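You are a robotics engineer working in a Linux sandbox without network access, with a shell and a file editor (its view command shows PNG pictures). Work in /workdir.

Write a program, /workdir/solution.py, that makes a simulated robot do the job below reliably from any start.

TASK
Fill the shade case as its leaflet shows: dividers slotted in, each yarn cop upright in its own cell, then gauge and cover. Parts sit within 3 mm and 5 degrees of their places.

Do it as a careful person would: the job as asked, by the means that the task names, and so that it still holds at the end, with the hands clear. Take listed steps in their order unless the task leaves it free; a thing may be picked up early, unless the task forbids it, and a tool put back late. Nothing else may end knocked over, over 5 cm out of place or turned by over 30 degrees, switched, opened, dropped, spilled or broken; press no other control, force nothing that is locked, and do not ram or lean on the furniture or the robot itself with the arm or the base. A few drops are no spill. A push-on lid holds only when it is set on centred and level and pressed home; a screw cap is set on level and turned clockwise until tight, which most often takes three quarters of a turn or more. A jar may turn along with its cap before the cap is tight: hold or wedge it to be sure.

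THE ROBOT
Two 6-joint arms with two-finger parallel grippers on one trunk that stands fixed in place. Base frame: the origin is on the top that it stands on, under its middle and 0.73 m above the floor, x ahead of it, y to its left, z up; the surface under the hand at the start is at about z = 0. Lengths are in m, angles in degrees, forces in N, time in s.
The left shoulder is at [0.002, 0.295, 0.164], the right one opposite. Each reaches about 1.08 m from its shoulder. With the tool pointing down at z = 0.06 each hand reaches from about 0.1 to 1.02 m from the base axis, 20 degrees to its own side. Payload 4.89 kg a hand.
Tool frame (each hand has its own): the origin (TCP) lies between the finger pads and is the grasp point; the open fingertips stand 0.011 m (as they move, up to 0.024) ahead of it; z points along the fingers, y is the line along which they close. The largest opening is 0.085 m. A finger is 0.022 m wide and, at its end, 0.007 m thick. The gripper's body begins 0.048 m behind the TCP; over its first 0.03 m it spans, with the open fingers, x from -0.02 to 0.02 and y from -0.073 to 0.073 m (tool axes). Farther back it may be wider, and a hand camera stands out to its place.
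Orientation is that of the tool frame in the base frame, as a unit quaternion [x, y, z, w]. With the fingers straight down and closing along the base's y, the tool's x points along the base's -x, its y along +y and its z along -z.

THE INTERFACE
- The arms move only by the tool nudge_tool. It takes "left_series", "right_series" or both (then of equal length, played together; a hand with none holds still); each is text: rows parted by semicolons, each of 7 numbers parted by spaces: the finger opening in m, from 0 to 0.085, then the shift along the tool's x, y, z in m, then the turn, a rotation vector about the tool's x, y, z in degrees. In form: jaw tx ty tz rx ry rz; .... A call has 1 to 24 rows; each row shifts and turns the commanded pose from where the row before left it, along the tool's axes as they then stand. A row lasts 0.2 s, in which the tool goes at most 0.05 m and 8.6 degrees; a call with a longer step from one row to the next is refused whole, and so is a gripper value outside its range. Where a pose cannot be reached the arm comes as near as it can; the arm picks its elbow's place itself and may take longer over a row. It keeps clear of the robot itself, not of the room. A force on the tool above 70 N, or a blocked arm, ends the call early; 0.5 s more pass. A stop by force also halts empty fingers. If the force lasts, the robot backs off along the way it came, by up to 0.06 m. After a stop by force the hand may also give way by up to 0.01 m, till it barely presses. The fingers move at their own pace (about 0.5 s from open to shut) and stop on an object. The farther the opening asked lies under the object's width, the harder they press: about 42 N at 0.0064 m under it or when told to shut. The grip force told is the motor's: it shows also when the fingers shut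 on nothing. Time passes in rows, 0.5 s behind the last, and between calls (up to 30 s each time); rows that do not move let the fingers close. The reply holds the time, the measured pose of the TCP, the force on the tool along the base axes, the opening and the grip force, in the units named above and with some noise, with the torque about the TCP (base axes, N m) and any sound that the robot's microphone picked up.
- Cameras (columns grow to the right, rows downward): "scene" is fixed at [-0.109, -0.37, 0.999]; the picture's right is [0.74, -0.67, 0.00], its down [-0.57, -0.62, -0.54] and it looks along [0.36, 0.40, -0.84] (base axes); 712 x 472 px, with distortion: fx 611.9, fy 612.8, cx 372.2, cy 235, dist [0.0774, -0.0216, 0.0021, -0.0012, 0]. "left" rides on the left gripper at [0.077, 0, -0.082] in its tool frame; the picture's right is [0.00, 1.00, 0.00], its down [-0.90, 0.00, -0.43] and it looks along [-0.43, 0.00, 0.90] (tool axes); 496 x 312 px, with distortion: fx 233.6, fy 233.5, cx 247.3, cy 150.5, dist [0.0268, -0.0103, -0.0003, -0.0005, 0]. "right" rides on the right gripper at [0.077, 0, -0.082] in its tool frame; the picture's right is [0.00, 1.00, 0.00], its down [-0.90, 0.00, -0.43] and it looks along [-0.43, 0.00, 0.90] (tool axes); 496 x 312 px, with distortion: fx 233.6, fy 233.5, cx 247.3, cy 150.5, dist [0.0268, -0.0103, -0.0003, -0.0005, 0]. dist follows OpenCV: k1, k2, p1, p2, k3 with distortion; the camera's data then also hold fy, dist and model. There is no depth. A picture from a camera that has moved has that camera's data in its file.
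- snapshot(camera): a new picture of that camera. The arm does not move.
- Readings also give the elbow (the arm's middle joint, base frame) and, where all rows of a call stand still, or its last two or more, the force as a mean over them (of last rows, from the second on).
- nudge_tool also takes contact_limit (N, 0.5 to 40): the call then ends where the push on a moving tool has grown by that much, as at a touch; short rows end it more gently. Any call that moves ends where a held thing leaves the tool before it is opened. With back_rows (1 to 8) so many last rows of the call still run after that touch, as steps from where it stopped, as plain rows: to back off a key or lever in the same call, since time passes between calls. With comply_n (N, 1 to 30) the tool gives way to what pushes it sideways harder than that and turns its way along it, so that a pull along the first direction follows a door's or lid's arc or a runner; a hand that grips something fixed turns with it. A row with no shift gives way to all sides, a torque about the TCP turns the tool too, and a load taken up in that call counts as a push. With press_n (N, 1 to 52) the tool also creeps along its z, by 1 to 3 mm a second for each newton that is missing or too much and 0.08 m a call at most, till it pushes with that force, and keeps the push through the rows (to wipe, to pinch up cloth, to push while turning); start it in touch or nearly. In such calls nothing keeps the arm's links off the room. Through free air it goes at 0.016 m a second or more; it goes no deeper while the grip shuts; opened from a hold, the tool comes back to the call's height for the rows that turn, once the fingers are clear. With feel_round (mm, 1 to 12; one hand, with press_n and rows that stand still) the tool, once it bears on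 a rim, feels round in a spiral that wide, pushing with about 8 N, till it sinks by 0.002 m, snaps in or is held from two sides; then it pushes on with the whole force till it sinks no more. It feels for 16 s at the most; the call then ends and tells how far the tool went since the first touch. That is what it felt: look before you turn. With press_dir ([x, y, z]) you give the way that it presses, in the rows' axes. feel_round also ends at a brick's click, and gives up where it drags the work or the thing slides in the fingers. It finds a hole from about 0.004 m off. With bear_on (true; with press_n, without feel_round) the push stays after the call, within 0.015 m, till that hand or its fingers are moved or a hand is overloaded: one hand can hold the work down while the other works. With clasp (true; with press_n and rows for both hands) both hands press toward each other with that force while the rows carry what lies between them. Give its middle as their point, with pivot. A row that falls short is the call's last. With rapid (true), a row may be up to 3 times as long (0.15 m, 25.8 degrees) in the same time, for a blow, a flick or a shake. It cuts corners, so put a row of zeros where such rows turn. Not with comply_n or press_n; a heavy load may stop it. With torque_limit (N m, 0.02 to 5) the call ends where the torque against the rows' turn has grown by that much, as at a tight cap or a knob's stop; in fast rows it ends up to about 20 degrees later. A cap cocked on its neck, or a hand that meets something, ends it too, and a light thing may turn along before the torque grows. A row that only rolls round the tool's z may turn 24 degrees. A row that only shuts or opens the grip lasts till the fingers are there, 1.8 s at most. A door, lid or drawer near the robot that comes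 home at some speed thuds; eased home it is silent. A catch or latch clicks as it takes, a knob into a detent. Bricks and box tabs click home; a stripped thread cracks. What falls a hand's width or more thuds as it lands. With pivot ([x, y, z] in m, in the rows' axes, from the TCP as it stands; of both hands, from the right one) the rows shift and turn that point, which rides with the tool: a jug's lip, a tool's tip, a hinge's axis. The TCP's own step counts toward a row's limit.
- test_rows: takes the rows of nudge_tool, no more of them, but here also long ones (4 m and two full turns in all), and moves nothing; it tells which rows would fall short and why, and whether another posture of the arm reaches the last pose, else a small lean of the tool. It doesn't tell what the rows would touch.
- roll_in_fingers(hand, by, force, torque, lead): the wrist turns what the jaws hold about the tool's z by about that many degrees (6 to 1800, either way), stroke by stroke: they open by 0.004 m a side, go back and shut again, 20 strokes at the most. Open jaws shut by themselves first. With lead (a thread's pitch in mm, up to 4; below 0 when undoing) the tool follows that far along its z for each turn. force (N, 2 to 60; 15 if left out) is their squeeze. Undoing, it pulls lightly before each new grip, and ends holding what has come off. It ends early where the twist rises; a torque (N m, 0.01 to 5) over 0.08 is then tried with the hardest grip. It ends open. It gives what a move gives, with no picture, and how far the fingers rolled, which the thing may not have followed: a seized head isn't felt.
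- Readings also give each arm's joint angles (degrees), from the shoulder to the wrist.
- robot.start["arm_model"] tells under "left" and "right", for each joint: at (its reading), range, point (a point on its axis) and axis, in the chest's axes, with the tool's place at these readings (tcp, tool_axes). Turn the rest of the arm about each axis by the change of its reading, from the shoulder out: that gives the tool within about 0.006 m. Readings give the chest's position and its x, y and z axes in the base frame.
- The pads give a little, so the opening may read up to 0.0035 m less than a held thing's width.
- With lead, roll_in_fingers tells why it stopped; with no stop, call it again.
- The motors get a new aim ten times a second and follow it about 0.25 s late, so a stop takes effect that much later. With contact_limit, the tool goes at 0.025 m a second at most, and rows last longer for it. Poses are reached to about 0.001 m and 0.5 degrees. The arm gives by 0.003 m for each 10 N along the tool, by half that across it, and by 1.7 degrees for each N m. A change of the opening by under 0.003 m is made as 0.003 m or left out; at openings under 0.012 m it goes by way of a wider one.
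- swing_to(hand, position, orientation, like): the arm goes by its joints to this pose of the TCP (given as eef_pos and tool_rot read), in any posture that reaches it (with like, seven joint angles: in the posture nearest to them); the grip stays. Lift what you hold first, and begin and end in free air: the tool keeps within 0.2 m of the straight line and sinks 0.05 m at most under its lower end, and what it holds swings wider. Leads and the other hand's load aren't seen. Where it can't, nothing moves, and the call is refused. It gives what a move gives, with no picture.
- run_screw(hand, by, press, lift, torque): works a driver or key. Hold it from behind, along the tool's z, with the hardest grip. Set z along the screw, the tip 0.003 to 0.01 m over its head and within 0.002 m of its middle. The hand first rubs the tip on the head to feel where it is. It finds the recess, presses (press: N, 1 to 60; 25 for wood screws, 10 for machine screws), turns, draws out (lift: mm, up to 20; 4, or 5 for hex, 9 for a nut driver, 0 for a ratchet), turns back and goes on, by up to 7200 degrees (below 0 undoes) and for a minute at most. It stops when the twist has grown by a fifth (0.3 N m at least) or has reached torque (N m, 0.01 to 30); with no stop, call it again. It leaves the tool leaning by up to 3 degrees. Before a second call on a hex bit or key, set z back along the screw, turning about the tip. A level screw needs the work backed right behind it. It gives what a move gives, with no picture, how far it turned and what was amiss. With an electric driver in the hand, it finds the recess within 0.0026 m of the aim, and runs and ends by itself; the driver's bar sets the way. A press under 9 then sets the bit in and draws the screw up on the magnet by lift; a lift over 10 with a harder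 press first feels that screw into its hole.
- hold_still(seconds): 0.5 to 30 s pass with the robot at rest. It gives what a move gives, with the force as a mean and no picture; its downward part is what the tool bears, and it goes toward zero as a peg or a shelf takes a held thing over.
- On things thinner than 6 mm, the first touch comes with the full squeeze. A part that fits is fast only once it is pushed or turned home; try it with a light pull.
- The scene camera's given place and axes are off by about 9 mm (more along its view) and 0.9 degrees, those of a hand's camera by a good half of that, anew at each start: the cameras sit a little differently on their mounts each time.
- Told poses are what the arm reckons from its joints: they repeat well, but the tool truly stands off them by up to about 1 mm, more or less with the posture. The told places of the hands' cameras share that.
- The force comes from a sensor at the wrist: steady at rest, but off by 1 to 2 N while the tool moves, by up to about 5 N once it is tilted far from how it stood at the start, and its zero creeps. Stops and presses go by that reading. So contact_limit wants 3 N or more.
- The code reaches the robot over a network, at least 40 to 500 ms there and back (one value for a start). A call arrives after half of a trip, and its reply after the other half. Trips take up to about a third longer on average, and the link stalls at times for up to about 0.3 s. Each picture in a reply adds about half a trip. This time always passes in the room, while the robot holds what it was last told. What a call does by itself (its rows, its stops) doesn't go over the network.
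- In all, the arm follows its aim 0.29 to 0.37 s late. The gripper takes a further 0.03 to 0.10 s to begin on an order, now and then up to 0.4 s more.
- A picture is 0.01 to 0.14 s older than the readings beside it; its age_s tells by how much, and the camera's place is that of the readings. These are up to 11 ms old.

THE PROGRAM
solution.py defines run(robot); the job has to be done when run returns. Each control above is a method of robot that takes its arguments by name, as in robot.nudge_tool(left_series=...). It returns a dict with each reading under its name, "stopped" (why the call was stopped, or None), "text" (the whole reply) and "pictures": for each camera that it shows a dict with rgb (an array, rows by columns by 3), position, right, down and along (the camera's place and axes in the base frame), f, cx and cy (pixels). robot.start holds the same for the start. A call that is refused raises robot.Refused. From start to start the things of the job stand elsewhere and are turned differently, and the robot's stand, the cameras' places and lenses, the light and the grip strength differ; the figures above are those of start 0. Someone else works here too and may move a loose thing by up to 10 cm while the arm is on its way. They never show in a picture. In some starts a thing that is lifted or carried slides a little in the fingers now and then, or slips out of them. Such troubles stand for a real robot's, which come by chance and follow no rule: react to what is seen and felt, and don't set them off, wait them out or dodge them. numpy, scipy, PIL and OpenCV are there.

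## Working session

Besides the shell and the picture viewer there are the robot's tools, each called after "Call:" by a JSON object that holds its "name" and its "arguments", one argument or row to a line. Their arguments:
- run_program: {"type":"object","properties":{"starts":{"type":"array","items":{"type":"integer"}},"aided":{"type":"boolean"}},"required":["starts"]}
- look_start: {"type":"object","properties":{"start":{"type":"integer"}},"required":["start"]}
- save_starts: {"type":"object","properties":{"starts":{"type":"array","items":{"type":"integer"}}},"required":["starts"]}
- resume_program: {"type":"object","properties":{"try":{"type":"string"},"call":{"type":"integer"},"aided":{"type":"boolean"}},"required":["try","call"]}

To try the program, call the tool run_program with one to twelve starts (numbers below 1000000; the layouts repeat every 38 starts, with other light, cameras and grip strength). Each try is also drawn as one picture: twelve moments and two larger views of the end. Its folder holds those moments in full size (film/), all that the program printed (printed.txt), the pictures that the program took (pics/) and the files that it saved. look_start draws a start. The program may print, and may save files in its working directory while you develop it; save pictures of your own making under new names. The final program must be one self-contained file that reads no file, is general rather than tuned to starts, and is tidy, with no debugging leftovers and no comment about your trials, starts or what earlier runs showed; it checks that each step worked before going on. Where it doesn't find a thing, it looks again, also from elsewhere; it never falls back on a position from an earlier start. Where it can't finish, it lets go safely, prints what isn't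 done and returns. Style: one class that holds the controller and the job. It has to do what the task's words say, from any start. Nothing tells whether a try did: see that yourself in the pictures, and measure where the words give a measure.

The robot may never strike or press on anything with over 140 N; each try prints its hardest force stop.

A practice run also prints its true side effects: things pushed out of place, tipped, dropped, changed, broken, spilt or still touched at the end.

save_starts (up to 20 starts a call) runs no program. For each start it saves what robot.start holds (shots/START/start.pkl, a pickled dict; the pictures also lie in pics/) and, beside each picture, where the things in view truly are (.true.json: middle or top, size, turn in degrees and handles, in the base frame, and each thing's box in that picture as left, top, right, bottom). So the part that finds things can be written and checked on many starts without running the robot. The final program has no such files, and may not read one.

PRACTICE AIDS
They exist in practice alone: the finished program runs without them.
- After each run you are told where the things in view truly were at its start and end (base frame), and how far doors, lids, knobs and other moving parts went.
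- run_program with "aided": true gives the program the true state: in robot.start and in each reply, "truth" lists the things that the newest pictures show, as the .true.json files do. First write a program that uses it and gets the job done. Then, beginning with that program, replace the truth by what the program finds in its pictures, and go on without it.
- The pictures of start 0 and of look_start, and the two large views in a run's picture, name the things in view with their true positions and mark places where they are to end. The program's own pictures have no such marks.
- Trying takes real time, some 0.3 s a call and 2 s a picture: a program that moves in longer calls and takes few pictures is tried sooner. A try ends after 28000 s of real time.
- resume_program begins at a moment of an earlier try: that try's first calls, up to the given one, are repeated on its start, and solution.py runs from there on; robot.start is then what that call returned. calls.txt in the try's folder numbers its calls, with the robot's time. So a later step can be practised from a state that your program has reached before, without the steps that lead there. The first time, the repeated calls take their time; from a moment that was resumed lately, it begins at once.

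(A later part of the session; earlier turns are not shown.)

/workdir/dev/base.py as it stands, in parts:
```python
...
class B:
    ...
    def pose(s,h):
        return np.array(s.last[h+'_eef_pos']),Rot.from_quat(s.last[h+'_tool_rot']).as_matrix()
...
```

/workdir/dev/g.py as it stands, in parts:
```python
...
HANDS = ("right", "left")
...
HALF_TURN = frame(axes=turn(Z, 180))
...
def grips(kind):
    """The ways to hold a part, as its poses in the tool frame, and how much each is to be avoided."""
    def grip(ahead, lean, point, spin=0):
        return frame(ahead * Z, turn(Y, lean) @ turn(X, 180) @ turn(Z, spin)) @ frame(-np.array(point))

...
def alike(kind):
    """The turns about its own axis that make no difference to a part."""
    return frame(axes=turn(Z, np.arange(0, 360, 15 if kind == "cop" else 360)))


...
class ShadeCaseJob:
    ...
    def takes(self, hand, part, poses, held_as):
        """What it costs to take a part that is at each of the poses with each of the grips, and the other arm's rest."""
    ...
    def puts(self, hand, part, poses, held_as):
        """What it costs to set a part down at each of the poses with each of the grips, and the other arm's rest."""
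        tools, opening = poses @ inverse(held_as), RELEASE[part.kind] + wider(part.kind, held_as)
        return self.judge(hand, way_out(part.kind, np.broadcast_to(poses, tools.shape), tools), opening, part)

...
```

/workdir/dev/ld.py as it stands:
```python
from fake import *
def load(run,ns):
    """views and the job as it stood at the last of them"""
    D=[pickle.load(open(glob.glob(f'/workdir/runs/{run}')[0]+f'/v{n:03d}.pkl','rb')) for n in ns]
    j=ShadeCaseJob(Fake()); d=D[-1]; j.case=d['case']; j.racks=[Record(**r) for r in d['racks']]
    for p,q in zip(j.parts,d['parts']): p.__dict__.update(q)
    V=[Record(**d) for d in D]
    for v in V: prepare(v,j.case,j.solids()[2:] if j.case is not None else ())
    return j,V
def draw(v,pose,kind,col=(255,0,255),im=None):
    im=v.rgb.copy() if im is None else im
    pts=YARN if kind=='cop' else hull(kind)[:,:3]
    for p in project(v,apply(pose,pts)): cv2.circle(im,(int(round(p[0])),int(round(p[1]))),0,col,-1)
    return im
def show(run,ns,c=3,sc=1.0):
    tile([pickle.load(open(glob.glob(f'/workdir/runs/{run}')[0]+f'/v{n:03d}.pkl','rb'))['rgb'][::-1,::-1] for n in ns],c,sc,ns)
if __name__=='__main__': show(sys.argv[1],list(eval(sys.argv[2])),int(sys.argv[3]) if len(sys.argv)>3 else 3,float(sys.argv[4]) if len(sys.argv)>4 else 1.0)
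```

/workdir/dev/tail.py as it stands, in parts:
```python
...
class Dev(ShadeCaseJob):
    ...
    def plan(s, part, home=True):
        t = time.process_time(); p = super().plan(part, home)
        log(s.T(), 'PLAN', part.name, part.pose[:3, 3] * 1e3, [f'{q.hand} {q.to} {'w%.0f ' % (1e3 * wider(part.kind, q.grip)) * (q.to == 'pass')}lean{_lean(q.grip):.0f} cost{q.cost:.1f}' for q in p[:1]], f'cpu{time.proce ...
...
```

Call:
{"name": "run_program", "arguments": {
  "starts": [119,123,113,124,125,126,127,128,129,130,131,132],
  "aided": true
}}

```text
start 119: the program ran to its end; ended at 1224 s after 651 calls; force stops 0; side effects: none; picture: runs/035_start119/film.png
truly, at the start (base frame, m): long divider middle [0.176, 0.27, 0.026], turned -90.0 degrees; long divider middle [0.226, 0.27, 0.026], turned -90.0 degrees; short divider middle [0.371, -0.17, 0.026], turned 0.0 degrees; short divider middle [0.371, -0.21, 0.026], turned 0.0 degrees; short divider middle [0.371, -0.25, 0.026], turned 0.0 degrees; red yarn cop middle [0.422, -0.495, 0.018], turned -2.0 degrees; pink yarn cop middle [0.142, 0.032, 0.044], turned 47.0 degrees; orange yarn cop middle [0.249, -0.253, 0.044], turned -90.0 degrees; yellow yarn cop middle [0.464, -0.101, 0.044], turned 157.0 degrees; green yarn cop middle [0.075, -0.195, 0.018], turned 93.0 degrees; blue yarn cop middle [0.168, -0.032, 0.044], turned 177.0 degrees; purple yarn cop middle [0.479, -0.287, 0.044], turned 104.0 degrees; white yarn cop middle [0.376, -0.408, 0.044], turned -104.0 degrees; grey yarn cop middle [0.193, -0.207, 0.044], turned -52.0 degrees; brown yarn cop middle [0.163, -0.126, 0.044], turned 89.0 degrees; black yarn cop middle [0.155, -0.291, 0.044], turned 96.0 degrees
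truly, at the end (base frame, m): long divider middle [0.281, -0.011, 0.032], turned -90.0 degrees; long divider middle [0.331, -0.01, 0.032], turned -90.0 degrees; short divider middle [0.306, -0.06, 0.032], turned 0.0 degrees; short divider middle [0.305, -0.011, 0.032], turned 0.0 degrees; short divider middle [0.305, 0.04, 0.032], turned 0.0 degrees; red yarn cop middle [0.357, 0.065, 0.052], turned 145.0 degrees; pink yarn cop middle [0.357, 0.015, 0.052], turned -31.0 degrees; orange yarn cop middle [0.356, -0.036, 0.052], turned -3.0 degrees; yellow yarn cop middle [0.356, -0.085, 0.052], turned 175.0 degrees; green yarn cop middle [0.305, 0.064, 0.052], turned -101.0 degrees; teal yarn cop middle [0.307, 0.015, 0.052], turned -108.0 degrees; blue yarn cop middle [0.306, -0.036, 0.052], turned 163.0 degrees; purple yarn cop middle [0.305, -0.085, 0.052], turned 137.0 degrees; white yarn cop middle [0.256, 0.065, 0.052], turned -12.0 degrees; grey yarn cop middle [0.257, 0.013, 0.052], turned 16.0 degrees; brown yarn cop middle [0.256, -0.036, 0.052], turned 119.0 degrees
The case is filled and covered.

start 123: the program ran to its end; ended at 1460 s after 699 calls; force stops 0; side effects: none; picture: runs/035_start123/film.png
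truly, at the start (base frame, m): long divider middle [0.225, 0.32, 0.026], turned -90.0 degrees; long divider middle [0.275, 0.32, 0.026], turned -90.0 degrees; short divider middle [0.42, -0.12, 0.026], turned 0.0 degrees; short divider middle [0.42, -0.16, 0.026], turned 0.0 degrees; short divider middle [0.42, -0.2, 0.026], turned 0.0 degrees; red yarn cop middle [0.214, -0.199, 0.044], turned -171.0 degrees; pink yarn cop middle [0.131, 0.024, 0.018], turned 92.0 degrees; orange yarn cop middle [0.288, -0.106, 0.044], turned -2.0 degrees; yellow yarn cop middle [0.4, -0.444, 0.018], turned 1.0 degrees; green yarn cop middle [0.47, -0.276, 0.044], turned 0.0 degrees; teal yarn cop middle [0.409, -0.28, 0.044], turned 24.0 degrees; blue yarn cop middle [0.128, -0.067, 0.018], turned 94.0 degrees; purple yarn cop middle [0.525, -0.375, 0.044], turned 66.0 degrees; white yarn cop middle [0.434, -0.339, 0.044], turned -90.0 degrees; grey yarn cop middle [0.52, -0.076, 0.044], turned 28.0 degrees; brown yarn cop middle [0.337, -0.35, 0.044], turned -78.0 degrees
truly, at the end (base frame, m): long divider middle [0.379, 0.04, 0.032], turned -90.0 degrees; long divider middle [0.329, 0.04, 0.032], turned -90.0 degrees; short divider middle [0.354, -0.01, 0.032], turned 0.0 degrees; short divider middle [0.354, 0.04, 0.032], turned 0.0 degrees; short divider middle [0.354, 0.09, 0.032], turned 0.0 degrees; red yarn cop middle [0.404, 0.115, 0.052], turned 130.0 degrees; pink yarn cop middle [0.405, 0.064, 0.052], turned 4.0 degrees; orange yarn cop middle [0.405, 0.015, 0.052], turned 21.0 degrees; yellow yarn cop middle [0.405, -0.036, 0.052], turned 167.0 degrees; green yarn cop middle [0.355, 0.114, 0.052], turned 48.0 degrees; teal yarn cop middle [0.355, 0.064,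 0.052], turned 104.0 degrees; blue yarn cop middle [0.356, 0.015, 0.052], turned -131.0 degrees; purple yarn cop middle [0.354, -0.034, 0.052], turned 77.0 degrees; white yarn cop middle [0.306, 0.115, 0.052], turned -49.0 degrees; grey yarn cop middle [0.304, 0.065, 0.052], turned 37.0 degrees; brown yarn cop middle [0.304, 0.015, 0.052], turned -39.0 degrees
The case is filled and covered.

start 113: the program ran to its end; ended at 1238 s after 675 calls; force stops 0; side effects: none; picture: runs/035_start113/film.png
truly, at the start (base frame, m): long divider middle [0.225, 0.32, 0.026], turned -90.0 degrees; long divider middle [0.275, 0.32, 0.026], turned -90.0 degrees; short divider middle [0.42, -0.12, 0.026], turned 0.0 degrees; short divider middle [0.42, -0.16, 0.026], turned 0.0 degrees; short divider middle [0.42, -0.2, 0.026], turned 0.0 degrees; red yarn cop middle [0.214, -0.328, 0.044], turned -16.0 degrees; pink yarn cop middle [0.196, -0.016, 0.044], turned 66.0 degrees; orange yarn cop middle [0.29, -0.292, 0.044], turned 32.0 degrees; yellow yarn cop middle [0.44, -0.237, 0.044], turned 178.0 degrees; green yarn cop middle [0.212, -0.271, 0.044], turned 11.0 degrees; teal yarn cop middle [0.509, 0.004, 0.044], turned -89.0 degrees; blue yarn cop middle [0.127, -0.174, 0.018], turned 93.0 degrees; white yarn cop middle [0.49, -0.293, 0.044], turned -152.0 degrees; grey yarn cop middle [0.239, -0.142, 0.044], turned 173.0 degrees; brown yarn cop middle [0.319, -0.372, 0.044], turned 120.0 degrees; black yarn cop middle [0.196, -0.082, 0.044], turned 109.0 degrees
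truly, at the end (base frame, m): long divider middle [0.329, 0.039, 0.032], turned -90.0 degrees; long divider middle [0.379, 0.039, 0.032], turned -90.0 degrees; short divider middle [0.354, 0.09, 0.032], turned 0.0 degrees; short divider middle [0.354, 0.04, 0.032], turned 0.0 degrees; short divider middle [0.354, -0.011, 0.032], turned 0.0 degrees; red yarn cop middle [0.404, 0.114, 0.052], turned 152.0 degrees; pink yarn cop middle [0.405, 0.064, 0.052], turned 58.0 degrees; orange yarn cop middle [0.404, 0.014, 0.052], turned 36.0 degrees; yellow yarn cop middle [0.404, -0.036, 0.052], turned -165.0 degrees; green yarn cop middle [0.354, 0.115, 0.052], turned 166.0 degrees; teal yarn cop middle [0.354, 0.065, 0.052], turned -62.0 degrees; blue yarn cop middle [0.354, 0.014, 0.052], turned -16.0 degrees; purple yarn cop middle [0.355, -0.036, 0.052], turned 95.0 degrees; white yarn cop middle [0.306, 0.114, 0.052], turned -112.0 degrees; grey yarn cop middle [0.305, 0.064, 0.052], turned -143.0 degrees; brown yarn cop middle [0.304, 0.015, 0.052], turned -120.0 degrees
The case is filled and covered.

start 124: the program ran to its end; ended at 1711 s after 777 calls; force stops 0; side effects: none; picture: runs/035_start124/film.png
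truly, at the start (base frame, m): long divider middle [0.225, 0.32, 0.026], turned -90.0 degrees; long divider middle [0.275, 0.32, 0.026], turned -90.0 degrees; short divider middle [0.42, -0.12, 0.026], turned 0.0 degrees; short divider middle [0.42, -0.16, 0.026], turned 0.0 degrees; short divider middle [0.42, -0.2, 0.026], turned 0.0 degrees; red yarn cop middle [0.507, -0.366, 0.044], turned -40.0 degrees; pink yarn cop middle [0.443, -0.361, 0.044], turned -120.0 degrees; orange yarn cop middle [0.251, -0.333, 0.044], turned 78.0 degrees; yellow yarn cop middle [0.315, -0.331, 0.044], turned -150.0 degrees; green yarn cop middle [0.248, -0.448, 0.018], turned -4.0 degrees; teal yarn cop middle [0.482, -0.243, 0.044], turned 33.0 degrees; blue yarn cop middle [0.125, -0.227, 0.018], turned 95.0 degrees; purple yarn cop middle [0.418, -0.265, 0.044], turned -46.0 degrees; white yarn cop middle [0.549, -0.221, 0.044], turned -96.0 degrees; grey yarn cop middle [0.517, 0.094, 0.044], turned -106.0 degrees; brown yarn cop middle [0.186, -0.147, 0.044], turned 40.0 degrees
truly, at the end (base frame, m): long divider middle [0.329, 0.039, 0.032], turned -90.0 degrees; long divider middle [0.379, 0.039, 0.032], turned -90.0 degrees; short divider middle [0.354, 0.09, 0.032], turned 0.0 degrees; short divider middle [0.355, -0.01, 0.032], turned 0.0 degrees; short divider middle [0.355, 0.039, 0.032], turned 0.0 degrees; red yarn cop middle [0.406, 0.114, 0.052], turned 64.0 degrees; pink yarn cop middle [0.405, 0.064, 0.052], turned -13.0 degrees; orange yarn cop middle [0.405, 0.015, 0.052], turned -14.0 degrees; yellow yarn cop middle [0.404, -0.035, 0.052], turned -96.0 degrees; green yarn cop middle [0.355, 0.115, 0.052], turned 10.0 degrees; teal yarn cop middle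 [0.354, 0.065, 0.052], turned 140.0 degrees; blue yarn cop middle [0.356, 0.015, 0.052], turned -117.0 degrees; purple yarn cop middle [0.354, -0.035, 0.052], turned -36.0 degrees; white yarn cop middle [0.305, 0.115, 0.052], turned -48.0 degrees; grey yarn cop middle [0.305, 0.064, 0.052], turned -75.0 degrees; brown yarn cop middle [0.306, 0.013, 0.052], turned 100.0 degrees
May stand a little off the middle of its cell: brown cop.
May stand a little off the middle of its cell: brown cop.
The case is filled and covered.

start 125: the program ran to its end; ended at 1709 s after 772 calls; force stops 0; side effects: none; picture: runs/035_start125/film.png
truly, at the start (base frame, m): long divider middle [0.225, 0.27, 0.026], turned -90.0 degrees; long divider middle [0.275, 0.27, 0.026], turned -90.0 degrees; short divider middle [0.42, -0.17, 0.026], turned 0.0 degrees; short divider middle [0.42, -0.21, 0.026], turned 0.0 degrees; short divider middle [0.42, -0.25, 0.026], turned 0.0 degrees; red yarn cop middle [0.402, -0.498, 0.018], turned 178.0 degrees; pink yarn cop middle [0.292, -0.257, 0.044], turned 75.0 degrees; orange yarn cop middle [0.497, -0.392, 0.044], turned 41.0 degrees; yellow yarn cop middle [0.217, -0.246, 0.044], turned 19.0 degrees; green yarn cop middle [0.228, -0.496, 0.018], turned 179.0 degrees; teal yarn cop middle [0.133, -0.066, 0.018], turned -91.0 degrees; blue yarn cop middle [0.519, -0.285, 0.044], turned 3.0 degrees; purple yarn cop middle [0.323, -0.346, 0.044], turned 145.0 degrees; white yarn cop middle [0.514, -0.113, 0.044], turned -99.0 degrees; grey yarn cop middle [0.124, -0.177, 0.018], turned -94.0 degrees; brown yarn cop middle [0.209, -0.384, 0.044], turned -36.0 degrees
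truly, at the end (base frame, m): long divider middle [0.33, -0.01, 0.032], turned -90.0 degrees; long divider middle [0.38, -0.01, 0.032], turned -90.0 degrees; short divider middle [0.354, 0.04, 0.032], turned 0.0 degrees; short divider middle [0.354, -0.01, 0.032], turned 0.0 degrees; short divider middle [0.355, -0.06, 0.032], turned 0.0 degrees; red yarn cop middle [0.405, 0.066, 0.052], turned 78.0 degrees; pink yarn cop middle [0.406, 0.015, 0.052], turned 69.0 degrees; orange yarn cop middle [0.405, -0.036, 0.052], turned 119.0 degrees; yellow yarn cop middle [0.405, -0.085, 0.052], turned 63.0 degrees; green yarn cop middle [0.355, 0.065, 0.052], turned 14.0 degrees; teal yarn cop middle [0.356, 0.015, 0.052], turned 161.0 degrees; blue yarn cop middle [0.354, -0.035, 0.052], turned 69.0 degrees; purple yarn cop middle [0.354, -0.085, 0.052], turned -174.0 degrees; white yarn cop middle [0.306, 0.064, 0.052], turned -97.0 degrees; grey yarn cop middle [0.305, 0.015, 0.052], turned 124.0 degrees; brown yarn cop middle [0.306, -0.035, 0.052], turned 105.0 degrees
The case is filled and covered.

start 126: the program ran to its end; ended at 1409 s after 677 calls; force stops 0; side effects: none; picture: runs/035_start126/film.png
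truly, at the start (base frame, m): long divider middle [0.225, 0.32, 0.026], turned -90.0 degrees; long divider middle [0.275, 0.32, 0.026], turned -90.0 degrees; short divider middle [0.42, -0.12, 0.026], turned 0.0 degrees; short divider middle [0.42, -0.16, 0.026], turned 0.0 degrees; short divider middle [0.42, -0.2, 0.026], turned 0.0 degrees; red yarn cop middle [0.535, -0.237, 0.044], turned -168.0 degrees; pink yarn cop middle [0.23, -0.135, 0.044], turned -90.0 degrees; orange yarn cop middle [0.488, -0.022, 0.044], turned -122.0 degrees; yellow yarn cop middle [0.304, -0.139, 0.044], turned 150.0 degrees; green yarn cop middle [0.519, -0.346, 0.044], turned -73.0 degrees; teal yarn cop middle [0.424, -0.277, 0.044], turned 26.0 degrees; blue yarn cop middle [0.21, -0.276, 0.044], turned -93.0 degrees; purple yarn cop middle [0.298, -0.271, 0.044], turned -90.0 degrees; black yarn cop middle [0.187, -0.047, 0.044], turned -125.0 degrees; brass wraps gauge middle [0.33, 0.34, 0.032], turned -90.0 degrees; clear case cover middle [0.47, 0.315, 0.062], turned -90.0 degrees
truly, at the end (base frame, m): long divider middle [0.379, 0.04, 0.032], turned -90.0 degrees; long divider middle [0.329, 0.04, 0.032], turned -90.0 degrees; short divider middle [0.354, 0.09, 0.032], turned 0.0 degrees; short divider middle [0.354, -0.01, 0.032], turned 0.0 degrees; short divider middle [0.354, 0.04, 0.032], turned 0.0 degrees; red yarn cop middle [0.405, 0.114, 0.052], turned -90.0 degrees; pink yarn cop middle [0.405, 0.065, 0.052], turned -75.0 degrees; orange yarn cop middle [0.405, 0.014, 0.052], turned -112.0 degrees; yellow yarn cop middle [0.406, -0.036, 0.052], turned 169.0 degrees; green yarn cop middle [0.356, 0.115, 0.052], turned -33.0 degrees; teal yarn cop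 middle [0.354, 0.065, 0.052], turned 90.0 degrees; blue yarn cop middle [0.354, 0.013, 0.052], turned 156.0 degrees; purple yarn cop middle [0.355, -0.036, 0.052], turned -43.0 degrees; white yarn cop middle [0.305, 0.114, 0.052], turned -2.0 degrees; grey yarn cop middle [0.305, 0.066, 0.052], turned 154.0 degrees; brown yarn cop middle [0.306, 0.015, 0.052], turned -133.0 degrees
The case is filled and covered.

start 127: the program ran to its end; ended at 1642 s after 860 calls; force stops 0; side effects: none; picture: runs/035_start127/film.png
truly, at the start (base frame, m): long divider middle [0.175, 0.22, 0.026], turned -90.0 degrees; long divider middle [0.225, 0.22, 0.026], turned -90.0 degrees; short divider middle [0.37, -0.22, 0.026], turned 0.0 degrees; short divider middle [0.37, -0.26, 0.026], turned 0.0 degrees; short divider middle [0.37, -0.3, 0.026], turned 0.0 degrees; red yarn cop middle [0.265, -0.536, 0.018], turned 0.0 degrees; pink yarn cop middle [0.14, 0.035, 0.044], turned 171.0 degrees; orange yarn cop middle [0.464, -0.547, 0.018], turned 3.0 degrees; yellow yarn cop middle [0.464, -0.397, 0.044], turned 136.0 degrees; green yarn cop middle [0.24, -0.413, 0.044], turned -159.0 degrees; teal yarn cop middle [0.253, -0.289, 0.044], turned -32.0 degrees; purple yarn cop middle [0.072, -0.118, 0.018], turned -85.0 degrees; white yarn cop middle [0.404, -0.412, 0.044], turned 87.0 degrees; grey yarn cop middle [0.156, -0.029, 0.044], turned 104.0 degrees; black yarn cop middle [0.07, -0.247, 0.018], turned -91.0 degrees; brass wraps gauge middle [0.28, 0.24, 0.032], turned -90.0 degrees
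truly, at the end (base frame, m): long divider middle [0.28, -0.06, 0.032], turned -90.0 degrees; long divider middle [0.33, -0.06, 0.032], turned -90.0 degrees; short divider middle [0.305, -0.06, 0.032], turned 0.0 degrees; short divider middle [0.305, -0.01, 0.032], turned 0.0 degrees; short divider middle [0.305, -0.11, 0.032], turned 0.0 degrees; red yarn cop middle [0.355, 0.016, 0.052], turned -146.0 degrees; pink yarn cop middle [0.355, -0.034, 0.052], turned 149.0 degrees; orange yarn cop middle [0.355, -0.086, 0.052], turned -176.0 degrees; yellow yarn cop middle [0.356, -0.136, 0.052], turned 121.0 degrees; green yarn cop middle [0.305, 0.015, 0.052], turned 22.0 degrees; teal yarn cop middle [0.305, -0.034, 0.052], turned -53.0 degrees; blue yarn cop middle [0.305, -0.085, 0.052], turned -88.0 degrees; purple yarn cop middle [0.306, -0.135, 0.052], turned -148.0 degrees; white yarn cop middle [0.255, 0.015, 0.052], turned 86.0 degrees; grey yarn cop middle [0.255, -0.035, 0.052], turned 92.0 degrees; brown yarn cop middle [0.255, -0.086, 0.052], turned -122.0 degrees
The case is filled and covered.

start 128: the program ran to its end; ended at 1737 s after 791 calls; force stops 0; side effects: none; picture: runs/035_start128/film.png
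truly, at the start (base frame, m): long divider middle [0.225, 0.32, 0.026], turned -90.0 degrees; long divider middle [0.275, 0.32, 0.026], turned -90.0 degrees; short divider middle [0.42, -0.12, 0.026], turned 0.0 degrees; short divider middle [0.42, -0.16, 0.026], turned 0.0 degrees; short divider middle [0.42, -0.2, 0.026], turned 0.0 degrees; red yarn cop middle [0.41, -0.242, 0.044], turned 94.0 degrees; pink yarn cop middle [0.126, -0.261, 0.018], turned 87.0 degrees; orange yarn cop middle [0.301, -0.144, 0.044], turned -31.0 degrees; yellow yarn cop middle [0.469, -0.28, 0.044], turned -11.0 degrees; green yarn cop middle [0.235, -0.369, 0.044], turned -150.0 degrees; teal yarn cop middle [0.502, -0.441, 0.018], turned 178.0 degrees; blue yarn cop middle [0.248, -0.216, 0.044], turned 82.0 degrees; purple yarn cop middle [0.368, -0.447, 0.018], turned 1.0 degrees; white yarn cop middle [0.485, -0.046, 0.044], turned -78.0 degrees; grey yarn cop middle [0.188, -0.072, 0.044], turned -123.0 degrees; brown yarn cop middle [0.301, -0.448, 0.018], turned -177.0 degrees
truly, at the end (base frame, m): long divider middle [0.33, 0.039, 0.032], turned -90.0 degrees; long divider middle [0.38, 0.039, 0.032], turned -90.0 degrees; short divider middle [0.355, 0.09, 0.032], turned 0.0 degrees; short divider middle [0.355, 0.039, 0.032], turned 0.0 degrees; short divider middle [0.356, -0.011, 0.032], turned 0.0 degrees; red yarn cop middle [0.405, 0.114, 0.052], turned 115.0 degrees; pink yarn cop middle [0.405, 0.063, 0.052], turned 47.0 degrees; orange yarn cop middle [0.406, 0.015, 0.052], turned -11.0 degrees; yellow yarn cop middle [0.405, -0.034, 0.052], turned 11.0 degrees; green yarn cop middle [0.356, 0.115, 0.052], turned 29.0 degrees; teal yarn cop middle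 [0.356, 0.065, 0.052], turned -11.0 degrees; blue yarn cop middle [0.356, 0.015, 0.052], turned 58.0 degrees; purple yarn cop middle [0.355, -0.036, 0.052], turned 86.0 degrees; white yarn cop middle [0.305, 0.115, 0.052], turned -62.0 degrees; grey yarn cop middle [0.306, 0.064, 0.052], turned -138.0 degrees; brown yarn cop middle [0.306, 0.014, 0.052], turned -39.0 degrees
The case is filled and covered.

start 129: the program ran to its end; ended at 1019 s after 532 calls; force stops 0; side effects: none; picture: runs/035_start129/film.png
truly, at the start (base frame, m): long divider middle [0.225, 0.37, 0.026], turned -90.0 degrees; long divider middle [0.275, 0.37, 0.026], turned -90.0 degrees; short divider middle [0.42, -0.07, 0.026], turned 0.0 degrees; short divider middle [0.42, -0.11, 0.026], turned 0.0 degrees; short divider middle [0.42, -0.15, 0.026], turned 0.0 degrees; red yarn cop middle [0.266, -0.234, 0.044], turned -60.0 degrees; pink yarn cop middle [0.215, 0.012, 0.044], turned 174.0 degrees; orange yarn cop middle [0.211, 0.15, 0.044], turned -53.0 degrees; yellow yarn cop middle [0.495, -0.018, 0.044], turned -78.0 degrees; green yarn cop middle [0.125, -0.121, 0.018], turned 93.0 degrees; teal yarn cop middle [0.126, -0.226, 0.018], turned -92.0 degrees; blue yarn cop middle [0.484, -0.219, 0.044], turned 2.0 degrees; purple yarn cop middle [0.501, -0.308, 0.044], turned 137.0 degrees; white yarn cop middle [0.13, -0.176, 0.018], turned 90.0 degrees; grey yarn cop middle [0.262, -0.125, 0.044], turned 34.0 degrees; brown yarn cop middle [0.352, -0.337, 0.044], turned 22.0 degrees
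truly, at the end (base frame, m): long divider middle [0.329, 0.089, 0.032], turned -90.0 degrees; long divider middle [0.379, 0.089, 0.032], turned -90.0 degrees; short divider middle [0.354, 0.09, 0.032], turned 0.0 degrees; short divider middle [0.354, 0.039, 0.032], turned 0.0 degrees; short divider middle [0.354, 0.14, 0.032], turned 0.0 degrees; red yarn cop middle [0.405, 0.165, 0.052], turned -106.0 degrees; pink yarn cop middle [0.405, 0.116, 0.052], turned -168.0 degrees; orange yarn cop middle [0.404, 0.064, 0.052], turned -77.0 degrees; yellow yarn cop middle [0.405, 0.015, 0.052], turned -66.0 degrees; green yarn cop middle [0.355, 0.166, 0.052], turned -4.0 degrees; teal yarn cop middle [0.126, -0.226, 0.018], turned -92.0 degrees; blue yarn cop middle [0.484, -0.219, 0.044], turned 2.0 degrees; purple yarn cop middle [0.501, -0.308, 0.044], turned 137.0 degrees; white yarn cop middle [0.13, -0.176, 0.018], turned 90.0 degrees; grey yarn cop middle [0.262, -0.125, 0.044], turned 34.0 degrees; brown yarn cop middle [0.352, -0.337, 0.044], turned 22.0 degrees
Stopped: the teal cop could not be brought to its place.
Not done: teal cop, blue cop, purple cop, white cop, grey cop, brown cop, black cop, gauge, cover.

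start 130: the program ran to its end; ended at 1650 s after 758 calls; force stops 0; side effects: none; picture: runs/035_start130/film.png
truly, at the start (base frame, m): long divider middle [0.225, 0.37, 0.026], turned -90.0 degrees; long divider middle [0.275, 0.37, 0.026], turned -90.0 degrees; short divider middle [0.42, -0.07, 0.026], turned 0.0 degrees; short divider middle [0.42, -0.11, 0.026], turned 0.0 degrees; short divider middle [0.42, -0.15, 0.026], turned 0.0 degrees; red yarn cop middle [0.302, -0.312, 0.044], turned 81.0 degrees; pink yarn cop middle [0.123, -0.184, 0.018], turned -90.0 degrees; orange yarn cop middle [0.376, -0.233, 0.044], turned 60.0 degrees; yellow yarn cop middle [0.498, -0.229, 0.044], turned 123.0 degrees; green yarn cop middle [0.227, -0.271, 0.044], turned -102.0 degrees; teal yarn cop middle [0.485, 0.003, 0.044], turned -95.0 degrees; purple yarn cop middle [0.232, -0.187, 0.044], turned -138.0 degrees; white yarn cop middle [0.217, -0.337, 0.044], turned 59.0 degrees; grey yarn cop middle [0.536, 0.076, 0.044], turned -83.0 degrees; brown yarn cop middle [0.518, -0.297, 0.044], turned 115.0 degrees; black yarn cop middle [0.374, -0.395, 0.018], turned 178.0 degrees
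truly, at the end (base frame, m): long divider middle [0.329, 0.09, 0.032], turned -90.0 degrees; long divider middle [0.379, 0.09, 0.032], turned -90.0 degrees; short divider middle [0.354, 0.14, 0.032], turned 0.0 degrees; short divider middle [0.354, 0.09, 0.032], turned 0.0 degrees; short divider middle [0.354, 0.04, 0.032], turned 0.0 degrees; red yarn cop middle [0.406, 0.164, 0.052], turned -169.0 degrees; pink yarn cop middle [0.405, 0.115, 0.052], turned 139.0 degrees; orange yarn cop middle [0.405, 0.065, 0.052], turned 62.0 degrees; yellow yarn cop middle [0.404, 0.015, 0.052], turned -176.0 degrees; green yarn cop middle [0.356, 0.165, 0.052], turned 58.0 degrees; teal yarn cop middle [0.354, 0.114, 0.052], turned -62.0 degrees; blue yarn cop middle [0.355, 0.065, 0.052], turned -118.0 degrees; purple yarn cop middle [0.354, 0.015, 0.052], turned -15.0 degrees; white yarn cop middle [0.305, 0.164, 0.052], turned -146.0 degrees; grey yarn cop middle [0.305, 0.115, 0.052], turned -44.0 degrees; brown yarn cop middle [0.304, 0.065, 0.052], turned 173.0 degrees
The case is filled and covered.

start 131: the program ran to its end; ended at 1401 s after 726 calls; force stops 0; side effects: none; picture: runs/035_start131/film.png
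truly, at the start (base frame, m): long divider middle [0.225, 0.32, 0.026], turned -90.0 degrees; long divider middle [0.275, 0.32, 0.026], turned -90.0 degrees; short divider middle [0.42, -0.12, 0.026], turned 0.0 degrees; short divider middle [0.42, -0.16, 0.026], turned 0.0 degrees; short divider middle [0.42, -0.2, 0.026], turned 0.0 degrees; red yarn cop middle [0.377, -0.438, 0.018], turned -179.0 degrees; pink yarn cop middle [0.189, -0.076, 0.044], turned -72.0 degrees; orange yarn cop middle [0.476, -0.345, 0.044], turned 59.0 degrees; yellow yarn cop middle [0.473, -0.245, 0.044], turned -155.0 degrees; green yarn cop middle [0.304, -0.438, 0.018], turned 179.0 degrees; teal yarn cop middle [0.528, -0.093, 0.044], turned 172.0 degrees; blue yarn cop middle [0.212, -0.442, 0.018], turned 179.0 degrees; purple yarn cop middle [0.508, -0.029, 0.044], turned -38.0 degrees; white yarn cop middle [0.358, -0.306, 0.044], turned 13.0 degrees; grey yarn cop middle [0.137, 0.043, 0.018], turned -91.0 degrees; brown yarn cop middle [0.532, -0.155, 0.044], turned 120.0 degrees
truly, at the end (base frame, m): long divider middle [0.329, 0.039, 0.032], turned -90.0 degrees; long divider middle [0.379, 0.039, 0.032], turned -90.0 degrees; short divider middle [0.354, 0.04, 0.032], turned 0.0 degrees; short divider middle [0.354, -0.011, 0.032], turned 0.0 degrees; short divider middle [0.354, 0.09, 0.032], turned 0.0 degrees; red yarn cop middle [0.405, 0.114, 0.052], turned -130.0 degrees; pink yarn cop middle [0.405, 0.064, 0.052], turned -41.0 degrees; orange yarn cop middle [0.405, 0.015, 0.052], turned 100.0 degrees; yellow yarn cop middle [0.405, -0.036, 0.052], turned -92.0 degrees; green yarn cop middle [0.355, 0.114, 0.052], turned -93.0 degrees; teal yarn cop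 middle [0.354, 0.066, 0.052], turned -120.0 degrees; blue yarn cop middle [0.355, 0.016, 0.052], turned 11.0 degrees; purple yarn cop middle [0.354, -0.035, 0.052], turned -78.0 degrees; white yarn cop middle [0.306, 0.114, 0.052], turned 64.0 degrees; grey yarn cop middle [0.305, 0.064, 0.052], turned 100.0 degrees; brown yarn cop middle [0.305, 0.014, 0.052], turned 118.0 degrees
The case is filled and covered.

start 132: the program ran to its end; ended at 1573 s after 770 calls; force stops 0; side effects: none; picture: runs/035_start132/film.png
truly, at the start (base frame, m): long divider middle [0.225, 0.32, 0.026], turned -90.0 degrees; long divider middle [0.275, 0.32, 0.026], turned -90.0 degrees; short divider middle [0.42, -0.12, 0.026], turned 0.0 degrees; short divider middle [0.42, -0.16, 0.026], turned 0.0 degrees; short divider middle [0.42, -0.2, 0.026], turned 0.0 degrees; red yarn cop middle [0.512, -0.265, 0.044], turned -133.0 degrees; orange yarn cop middle [0.302, -0.336, 0.044], turned 95.0 degrees; yellow yarn cop middle [0.392, -0.298, 0.044], turned 57.0 degrees; green yarn cop middle [0.286, -0.125, 0.044], turned -160.0 degrees; teal yarn cop middle [0.47, -0.449, 0.018], turned 3.0 degrees; blue yarn cop middle [0.229, -0.248, 0.044], turned 151.0 degrees; purple yarn cop middle [0.297, -0.195, 0.044], turned 113.0 degrees; white yarn cop middle [0.404, -0.446, 0.018], turned -3.0 degrees; grey yarn cop middle [0.198, 0.076, 0.044], turned -136.0 degrees; brown yarn cop middle [0.502, -0.33, 0.044], turned 144.0 degrees; black yarn cop middle [0.285, -0.447, 0.018], turned 178.0 degrees
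truly, at the end (base frame, m): long divider middle [0.329, 0.04, 0.032], turned -90.0 degrees; long divider middle [0.379, 0.04, 0.032], turned -90.0 degrees; short divider middle [0.354, 0.04, 0.032], turned 0.0 degrees; short divider middle [0.354, 0.09, 0.032], turned 0.0 degrees; short divider middle [0.354, -0.01, 0.032], turned 0.0 degrees; red yarn cop middle [0.403, 0.116, 0.052], turned -49.0 degrees; pink yarn cop middle [0.405, 0.066, 0.052], turned -107.0 degrees; orange yarn cop middle [0.404, 0.016, 0.052], turned 171.0 degrees; yellow yarn cop middle [0.406, -0.035, 0.052], turned 88.0 degrees; green yarn cop middle [0.355, 0.115, 0.052], turned -163.0 degrees; teal yarn cop middle [0.356, 0.065, 0.052], turned -168.0 degrees; blue yarn cop middle [0.355, 0.016, 0.052], turned 149.0 degrees; purple yarn cop middle [0.354, -0.035, 0.052], turned 154.0 degrees; white yarn cop middle [0.303, 0.113, 0.052], turned 56.0 degrees; grey yarn cop middle [0.305, 0.064, 0.052], turned 180.0 degrees; brown yarn cop middle [0.304, 0.015, 0.052], turned -154.0 degrees
The case is filled and covered.
```

```bash
cd /workdir/dev; python dg.py '035_*' | grep -v 'grip v.* True' | grep -v 'STOP\|SHORT.*held thing\|pick None' | cut -c1-150; grep -A30 'PLAN green' ../runs/035_start129/log.txt | cut -c1-170 | head -40;  grep 'MEASURE\|pinch' ../runs/035_start124/log.txt | sed 's/case.*whi/whi/'
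```

```text
== 035_start113
[383 green cop: confirm v44  False sh0.00/57 moved [0. 0. 0.] err[-32.2 82.1 -0.5] tilt0/0
[391 696s] identify v45-47 cpu0 missing: [] green cop [244. -353.7 43.5] z1.00
[446 purple cop: SHORT straight<pick<advance<run left [-0.7 -3.9 -11.5] q [69. 55. 61. 134. 82. -24.] F [0.5, 0.0, 0.3]
[459 838s] identify v55-57 cpu0 missing: [] purple cop [221. -450.4 18. ] z0.00
[586 1073s] MEASURE v74 pinches0 
   (x1)
AUDIT [] [0.5 -0.4 -0.4] -0.05 gauge unseen cover unseen
[675 1238s] END []
== 035_start119
[553 1041s] MEASURE v66 pinches0 pur1.5,-1.0
[569 1072s] MEASURE v71 pinches1 
   (x1)
AUDIT [] [-0. -0.6 0.2] 0.05 black cop unseen gauge unseen cover unseen
[651 1224s] END []
== 035_start123
[432 teal cop: confirm v50  False sh0.00/70 moved [0. 0. 0.] err[-93.9 33.7 -0.5] tilt0/0
[440 914s] identify v51-53 cpu0 missing: [] teal cop [503. -314.1 43.5] z1.00
[595 1228s] MEASURE v74 pinches0 
   (x1)
AUDIT [] [0.4 0.1 -0.1] -0.11 black cop unseen gauge unseen cover unseen
[699 1460s] END []
== 035_start124
[210 462s] LOST middle short divider w0.0 at [419.5 -200.1 86.2]
[231 514s] FALLEN v31-39 middle short divider ['m0.59', 'm0.61', 'c0.15'] [419.7 -200.6 25.9] err[-0.3 -0.6 -0.1] tilt0/2 cpu14
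[331 red cop: grip v47 False sh0.94/50 [1.9 -0. 11.3] 1.6 err[0.8 -0.7 3. ] tilt0/2
[581 1269s] MEASURE v77 pinches0 yel-1.8,-1.3 tea-0.4,2.0
[612 1339s] MEASURE v82 pinches3 
[665 1446s] MEASURE v90 pinches0 bro2.6,-0.7
[612 gauge: pinch brown cop 45 False
[683 1484s] MEASURE v95 pinches1 bro0.9,-2.4
[612 gauge: pinch brown cop 45 False
[701 1523s] MEASURE v100 pinches1 bro1.3,-2.1
[612 gauge: pinch brown cop 45 False
[712 1550s] LOST cover w21.1 at [488.6 398.7 132.2]
[733 1596s] FALLEN v102-110 cover ['m0.61', 'm0.68'] [487.1 399.4 62.1] cpu9
[744 1626s] MEASURE v115 pinches0 bro1.1,-1.9
[701 cover: pinch brown cop 45 False
AUDIT [] [0. 0.3 0.2] 0.12 black cop unseen gauge unseen cover unseen
[777 1710s] END []
== 035_start125
[100 front long div: slot False calls 52 [-0.5 -1. 10.4]
[100 front long div: LEVEL [0. 0. 10.3]
[501 1099s] LOST green cop w28.7 at [456. -400.3 97.5]
[509 1114s] identify v50-52 cpu0 missing: [] green cop [456.6 -406.8 27. ] z0.00
[620 grey cop: grip v66 False sh0.86/44 [2.6 0.1 4.9] -1.1 err[1.2 1. -1. ] tilt0/1
[690 1532s] MEASURE v76 pinches0 
   (x1)
AUDIT [] [0.1 -0.3 -0.7] -0.06 black cop unseen gauge unseen cover unseen
[772 1708s] END []
== 035_start126
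[574 1190s] MEASURE v68 pinches0 tea1.6,-1.2
[592 1230s] MEASURE v73 pinches1 
   (x1)
AUDIT [] [-0.1 -0. -0.1] 0.25 green cop [2.3 0. 0.5] tilt0 yaw-33.0 gauge [0.6 -0.6 -0.5] tilt0 yaw-90.0 cover unseen
[677 1408s] END []
== 035_start127
[609 1174s] MEASURE v70 pinches0 red0.3,1.9 tea0.8,1.7 bla-1.8,1.2
[646 1243s] MEASURE v75 pinches4 yel-1.8,0.4
[669 1288s] MEASURE v80 pinches2 ora-1.6,1.1 bro-1.7,0.7
[693 1332s] MEASURE v85 pinches2 
[758 1452s] MEASURE v95 pinches0 red0.1,-1.9 tea-0.4,-2.0 bla0.1,-2.1
[815 1551s] MEASURE v100 pinches6 whi1.7,-0.6
[833 1586s] MEASURE v105 pinches1 
AUDIT [] [-0.4 0.2 -1. ] 0.15 black cop unseen gauge unseen cover unseen
[860 1642s] END []
== 035_start128
[154 left short div: slot False calls 53 [-2.1 0.4 30. ]
[154 left short div: LEVEL [0. -0. 10.]
[574 white cop: confirm v57  False sh0.80/69 moved [0. 0. 0.] err[0.1 -0.1 -0.5] tilt0/0
[582 1266s] identify v58-60 cpu0 missing: [] white cop [485.2 -46.3 43.5] z1.00
[630 1373s] LOST brown cop w28.2 at [301.5 -447.1 108. ]
[640 1398s] identify v66-68 cpu0 missing: [] brown cop [301.1 -425.3 34.5] z1.00
[685 1495s] MEASURE v77 pinches0 blu-0.8,1.8
[703 1537s] MEASURE v82 pinches1 
   (x1)
AUDIT [] [0.1 0.2 -0. ] -0.06 gauge [0.4 -0.3 -0.5] tilt0 yaw-90.0 cover unseen
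[791 1736s] END []
== 035_start129
[47 back long divi: slot False calls 53 [-0.1 -0.6 8.1]
[47 back long divi: LEVEL [-0. 0. 8.]
[495 932s] identify v49-51 cpu0 missing: [] teal cop [125.8 -226.6 18. ] z0.00
   (x4)
AUDIT [] [0.7 0.4 -0.1] -0.11 teal cop [-228. -340.4 -33.5] tilt90 yaw-92.0 blue cop [130. -283.4 -7.5] tilt0 yaw2.0 purple cop [147.1 -322.4 -7.5] ti
[532 1019s] END ['teal cop', 'blue cop', 'purple cop', 'white cop', 'grey cop', 'brown cop', 'black cop', 'gauge', 'cover']
== 035_start130
[99 front long div: slot False calls 27 [-3.6 -7.5 34.2]
[99 front long div: LEVEL [-0. 0. 1.1]
[367 774s] LOST pink cop w28.4 at [121.9 -184.2 17.9]
[376 796s] identify v40-42 cpu0 missing: [] pink cop [89.2 -125.5 18. ] z0.00
[514 1108s] LOST blue cop w28.7 at [314.2 -221. 120.3]
[523 1126s] identify v58-60 cpu0 missing: [] blue cop [314.4 -221.1 43.5] z1.00
[667 1441s] MEASURE v79 pinches0 
   (x1)
[718 cover: down False [-0.1 0.4 30.1]
AUDIT [([0.347, 0.09, 0.07], -90.0)] [0.6 -0.3 -0.2] -0.14 gauge [0.6 -0.2 -0.5] tilt0 yaw-90.0 cover [1. -0. 0.] tilt0 yaw-90.0
[758 1650s] END []
== 035_start131
[553 brown cop: confirm v62  False sh0.00/50 moved [0. 0. 0.] err[1.8 -71.2 -0.5] tilt0/0
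[562 1090s] identify v63-65 cpu1 missing: [] brown cop [529.2 -83.9 43.5] z1.00
[581 black cop: SHORT travel<look<<genexpr><looks left [-183.3 101.2 -28.7] q [52. 20. 111. 144. 146. -142.] F [-0.5, 0.8, 0.0]
[609 1173s] MEASURE v74 pinches0 
[661 1265s] MEASURE v82 pinches0 red1.6,1.1
[679 1299s] MEASURE v87 pinches1 
[679 cover: down False [0.1 0.2 34.7]
   (x2)
AUDIT [] [0.1 -0.2 -0.3] 0.19 white cop [2.3 -0.2 0.5] tilt0 yaw64.0 black cop unseen gauge unseen cover unseen
[726 1401s] END []
== 035_start132
[498 white cop: grip v57 False sh0.60/42 [-0.2 -0.1 6.1] -0.1 err[2.4 2.5 -3.8] tilt0/0
[606 1223s] MEASURE v71 pinches0 blu-0.8,1.8 whi-2.7,-3.3
[632 1280s] MEASURE v76 pinches2 
[702 1420s] MEASURE v86 pinches0 red1.6,-1.3
[652 gauge: SHORT travel<look<<genexpr><looks left [-10.2 -6.9 4.4] q [74. 26. 101. 114. 146. -112.] F [-0.2, -0.4, 0.6]
[719 1457s] MEASURE v91 pinches1 ora1.5,-1.1
[652 gauge: SHORT travel<look<<genexpr><looks left [-11.8 -6.3 4.6] q [74. 26. 100. 114. 146. -113.] F [-0.1, 0.1, 1.0]
[736 1496s] MEASURE v96 pinches1 
AUDIT [] [-0.1 0.2 0. ] 0.30 black cop unseen gauge unseen cover unseen
[770 1573s] END []
[448 833s] PLAN green cop [ 125.1 -121.    18. ] ['left lay lean80 cost11.2'] cpu1.4
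   confirm v45 green cop True sh0.91/53 moved [-0.6 -0.1 -0. ] err[-0.6 -0.1 -0. ] tilt90/90
   pick left w36.1 lean80
   grip v46 True sh0.92/48 [ 0.3  0.4 -0.1] -1.1 err[-0.7  0.4 -0.3] tilt90/89
   down True [ 0.  -1.   0.3]
[468 876s] PLAN green cop [ 314.  -261.3   27. ] ['left home lean55 cost2.8'] cpu0.4
   confirm v47 green cop True sh0.90/61 moved [-0.6 -1.2 -0.1] err[-0.7  0.6 -0.1] tilt90/90
   pick left w36.1 lean55
   grip v48 True sh0.83/63 [-0.4  0.1 -0.6] 0.9 err[-0.2 -0.   1.4] tilt1/1
   down True [0.4 0.4 1.3]
[488 912s] PLAN teal cop [ 125.9 -226.3   18. ] [] cpu0.3
[488 912s] PLAN white cop [ 131.4 -176.    18. ] [] cpu0.3
[495 932s] identify v49-51 cpu0 missing: [] teal cop [ 125.8 -226.6   18. ] z0.00
[495 932s] PLAN teal cop [ 125.8 -226.6   18. ] [] cpu0.3
[495 932s] PLAN white cop [ 131.4 -176.    18. ] [] cpu0.3
[501 944s] identify v52-54 cpu0 missing: [] teal cop [ 125.6 -226.6   18. ] z0.00
[501 944s] PLAN teal cop [ 125.6 -226.6   18. ] [] cpu0.3
[501 944s] PLAN white cop [ 131.4 -176.    18. ] [] cpu0.3
[508 958s] identify v55-57 cpu0 missing: [] teal cop [ 125.6 -226.5   18. ] z0.00
[508 958s] PLAN teal cop [ 125.6 -226.5   18. ] [] cpu0.3
[508 958s] PLAN white cop [ 131.4 -176.    18. ] [] cpu0.3
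[514 972s] identify v58-60 cpu0 missing: [] teal cop [ 125.7 -226.6   18. ] z0.00
[514 972s] PLAN teal cop [ 125.7 -226.6   18. ] [] cpu0.4
[514 972s] PLAN white cop [ 131.4 -176.    18. ] [] cpu0.4
[520 984s] identify v61-63 cpu0 missing: [] teal cop [ 125.7 -226.6   18. ] z0.00
AUDIT [] [ 0.7  0.4 -0.1] -0.11 teal cop [-228.  -340.4  -33.5] tilt90 yaw-92.0 blue cop [ 130.  -283.4   -7.5] tilt0 yaw2.0 purple cop [ 147.1 -322.4   -7.5] tilt0 yaw13
[532 1019s] END ['teal cop', 'blue cop', 'purple cop', 'white cop', 'grey cop', 'brown cop', 'black cop', 'gauge', 'cover']
[581 1269s] MEASURE v77 whi -0.0,1.3 gre -0.0,-0.4 bro 0.7,-1.2 bla 1.1,-0.8
   pinch teal cop 45 True
   pinch yellow cop 135 True
   pinch teal cop 135 True
[612 1339s] MEASURE v82 whi 0.2,1.1 gre -0.0,-0.4 bro 0.5,-1.1 bla 1.1,-0.3
[665 1446s] MEASURE v90 whi 0.0,1.2 gre -0.1,-0.3 bro 2.6,-0.7 bla 1.1,-0.2
   pinch brown cop 45 False
   pinch brown cop 135 True
[683 1484s] MEASURE v95 whi -0.1,1.1 gre -0.2,-0.3 bro 0.9,-2.4 bla 1.0,-0.9
   pinch brown cop 45 False
   pinch brown cop 135 True
[701 1523s] MEASURE v100 whi 0.1,1.3 gre -0.0,-0.3 bro 1.3,-2.1 bla 1.0,-0.4
   pinch brown cop 45 False
[744 1626s] MEASURE v115 whi 0.1,1.1 gre -0.2,-0.3 bro 1.1,-1.9 bla 1.1,-0.3
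   pinch brown cop 45 False
```

```bash
cd /workdir/dev; grep -h 'PLAN gauge\|PLAN cover\|GONE\|identify.*cover' ../runs/035_start124/log.txt ../runs/034_start123/log.txt ../runs/035_start123/log.txt | cut -c1-150; cat > /tmp/t8.py <<'E'
from ld import *
for run,n in (('034_start123',79),('035_start124',82)):
    j,V=load(run,[n]); p=j.parts[-2]; c=j.parts[-1]
    print(run,'gauge',p.pose[:3,3]*1e3,'cover',c.pose[:3,3]*1e3,yaw(c.pose), c.racked, [(q.hand,round(q.cost,1),(q.grip[:3,3]*1e3).round()) for q in j.plan(p)[:4]])
    G,D=grips('gauge')
    for h in HANDS:
        t=j.takes(h,p,p.pose@alike('gauge'),G[:,None])[0][:,0]
        u=j.puts(h,p,j.case@p.home@np.array([np.eye(4),HALF_TURN]),G[:,None])[0].min(1)
        print(h,'take',t[::5],'put',u[::5])
E
./pd /tmp/t8.py;  ./pd ld.py '035_start124' '[18,19,20,83,84,85]' 3 1.0
```

```text
[612 1339s] PLAN gauge [329.2 339.1  32. ] ['right home lean-15 cost4.9'] cpu0.5
[701 1523s] PLAN cover [489.2 398.4  62.1] ['left home lean0 cost0.9'] cpu0.3
[720 1566s] identify v102-104 cpu0 missing: ['cover']
[744 1626s] PLAN cover [487.1 399.4  62.1] ['left home lean0 cost1.0'] cpu0.3
[630 1301s] PLAN gauge [328.9 340.4  32.3] ['left home lean0 cost6.8'] cpu0.4
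[687 1418s] PLAN cover [487.4 408.4  62.1] ['left home lean0 cost0.8'] cpu0.2
[595 1228s] PLAN gauge [328.9 340.2  32.2] [] cpu0.6
[595 1228s] PLAN cover [487.6 408.4  62.2] ['left stand lean0 cost1.1'] cpu2.6
[612 1270s] PLAN gauge [328.9 340.2  32.2] ['right home lean0 cost1.2'] cpu0.6
[667 1375s] PLAN cover [496.5 420.5  61.5] ['left home lean0 cost0.8'] cpu0.3
034_start123 gauge [328.9 340.4  32.3] cover [487.4 408.4  62.1] 69.25417954170717 True [('right', np.float64(6.6), array([24.,  0., 35.])), ('right', np.float64(6.6), array([-24.,   0.,  35.])), ('left', np.float64(6.8), array([-24.,   0.,  35.])), ('left', np.float64(7.0), array([24.,  0., 35.]))]
right take [inf inf inf 1.7 inf inf inf inf inf 1.6] put [0.6 1.9 2.  1.9 2.  0.6 1.9 2.  1.9 2. ]
left take [inf inf inf 1.3 inf inf inf inf inf 1.3] put [0.6 2.  1.9 2.  1.9 0.6 2.  1.9 2.  1.9]
035_start124 gauge [329.2 339.1  32. ] cover [489.2 398.4  62.1] 163.57893486720312 True [('right', np.float64(4.8), array([-18.,   0.,  41.])), ('right', np.float64(5.1), array([18.,  0., 41.])), ('left', np.float64(5.2), array([18.,  0., 41.])), ('right', np.float64(5.4), array([-7.,  0., 37.]))]
right take [inf inf inf 1.3 inf inf inf inf inf 1.2] put [0.6 1.9 1.7 inf inf 0.6 1.9 1.7 inf inf]
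left take [inf inf inf 0.9 inf inf inf inf inf 0.9] put [0.6 1.7 1.9 inf inf 0.6 1.7 1.9 inf inf]
```

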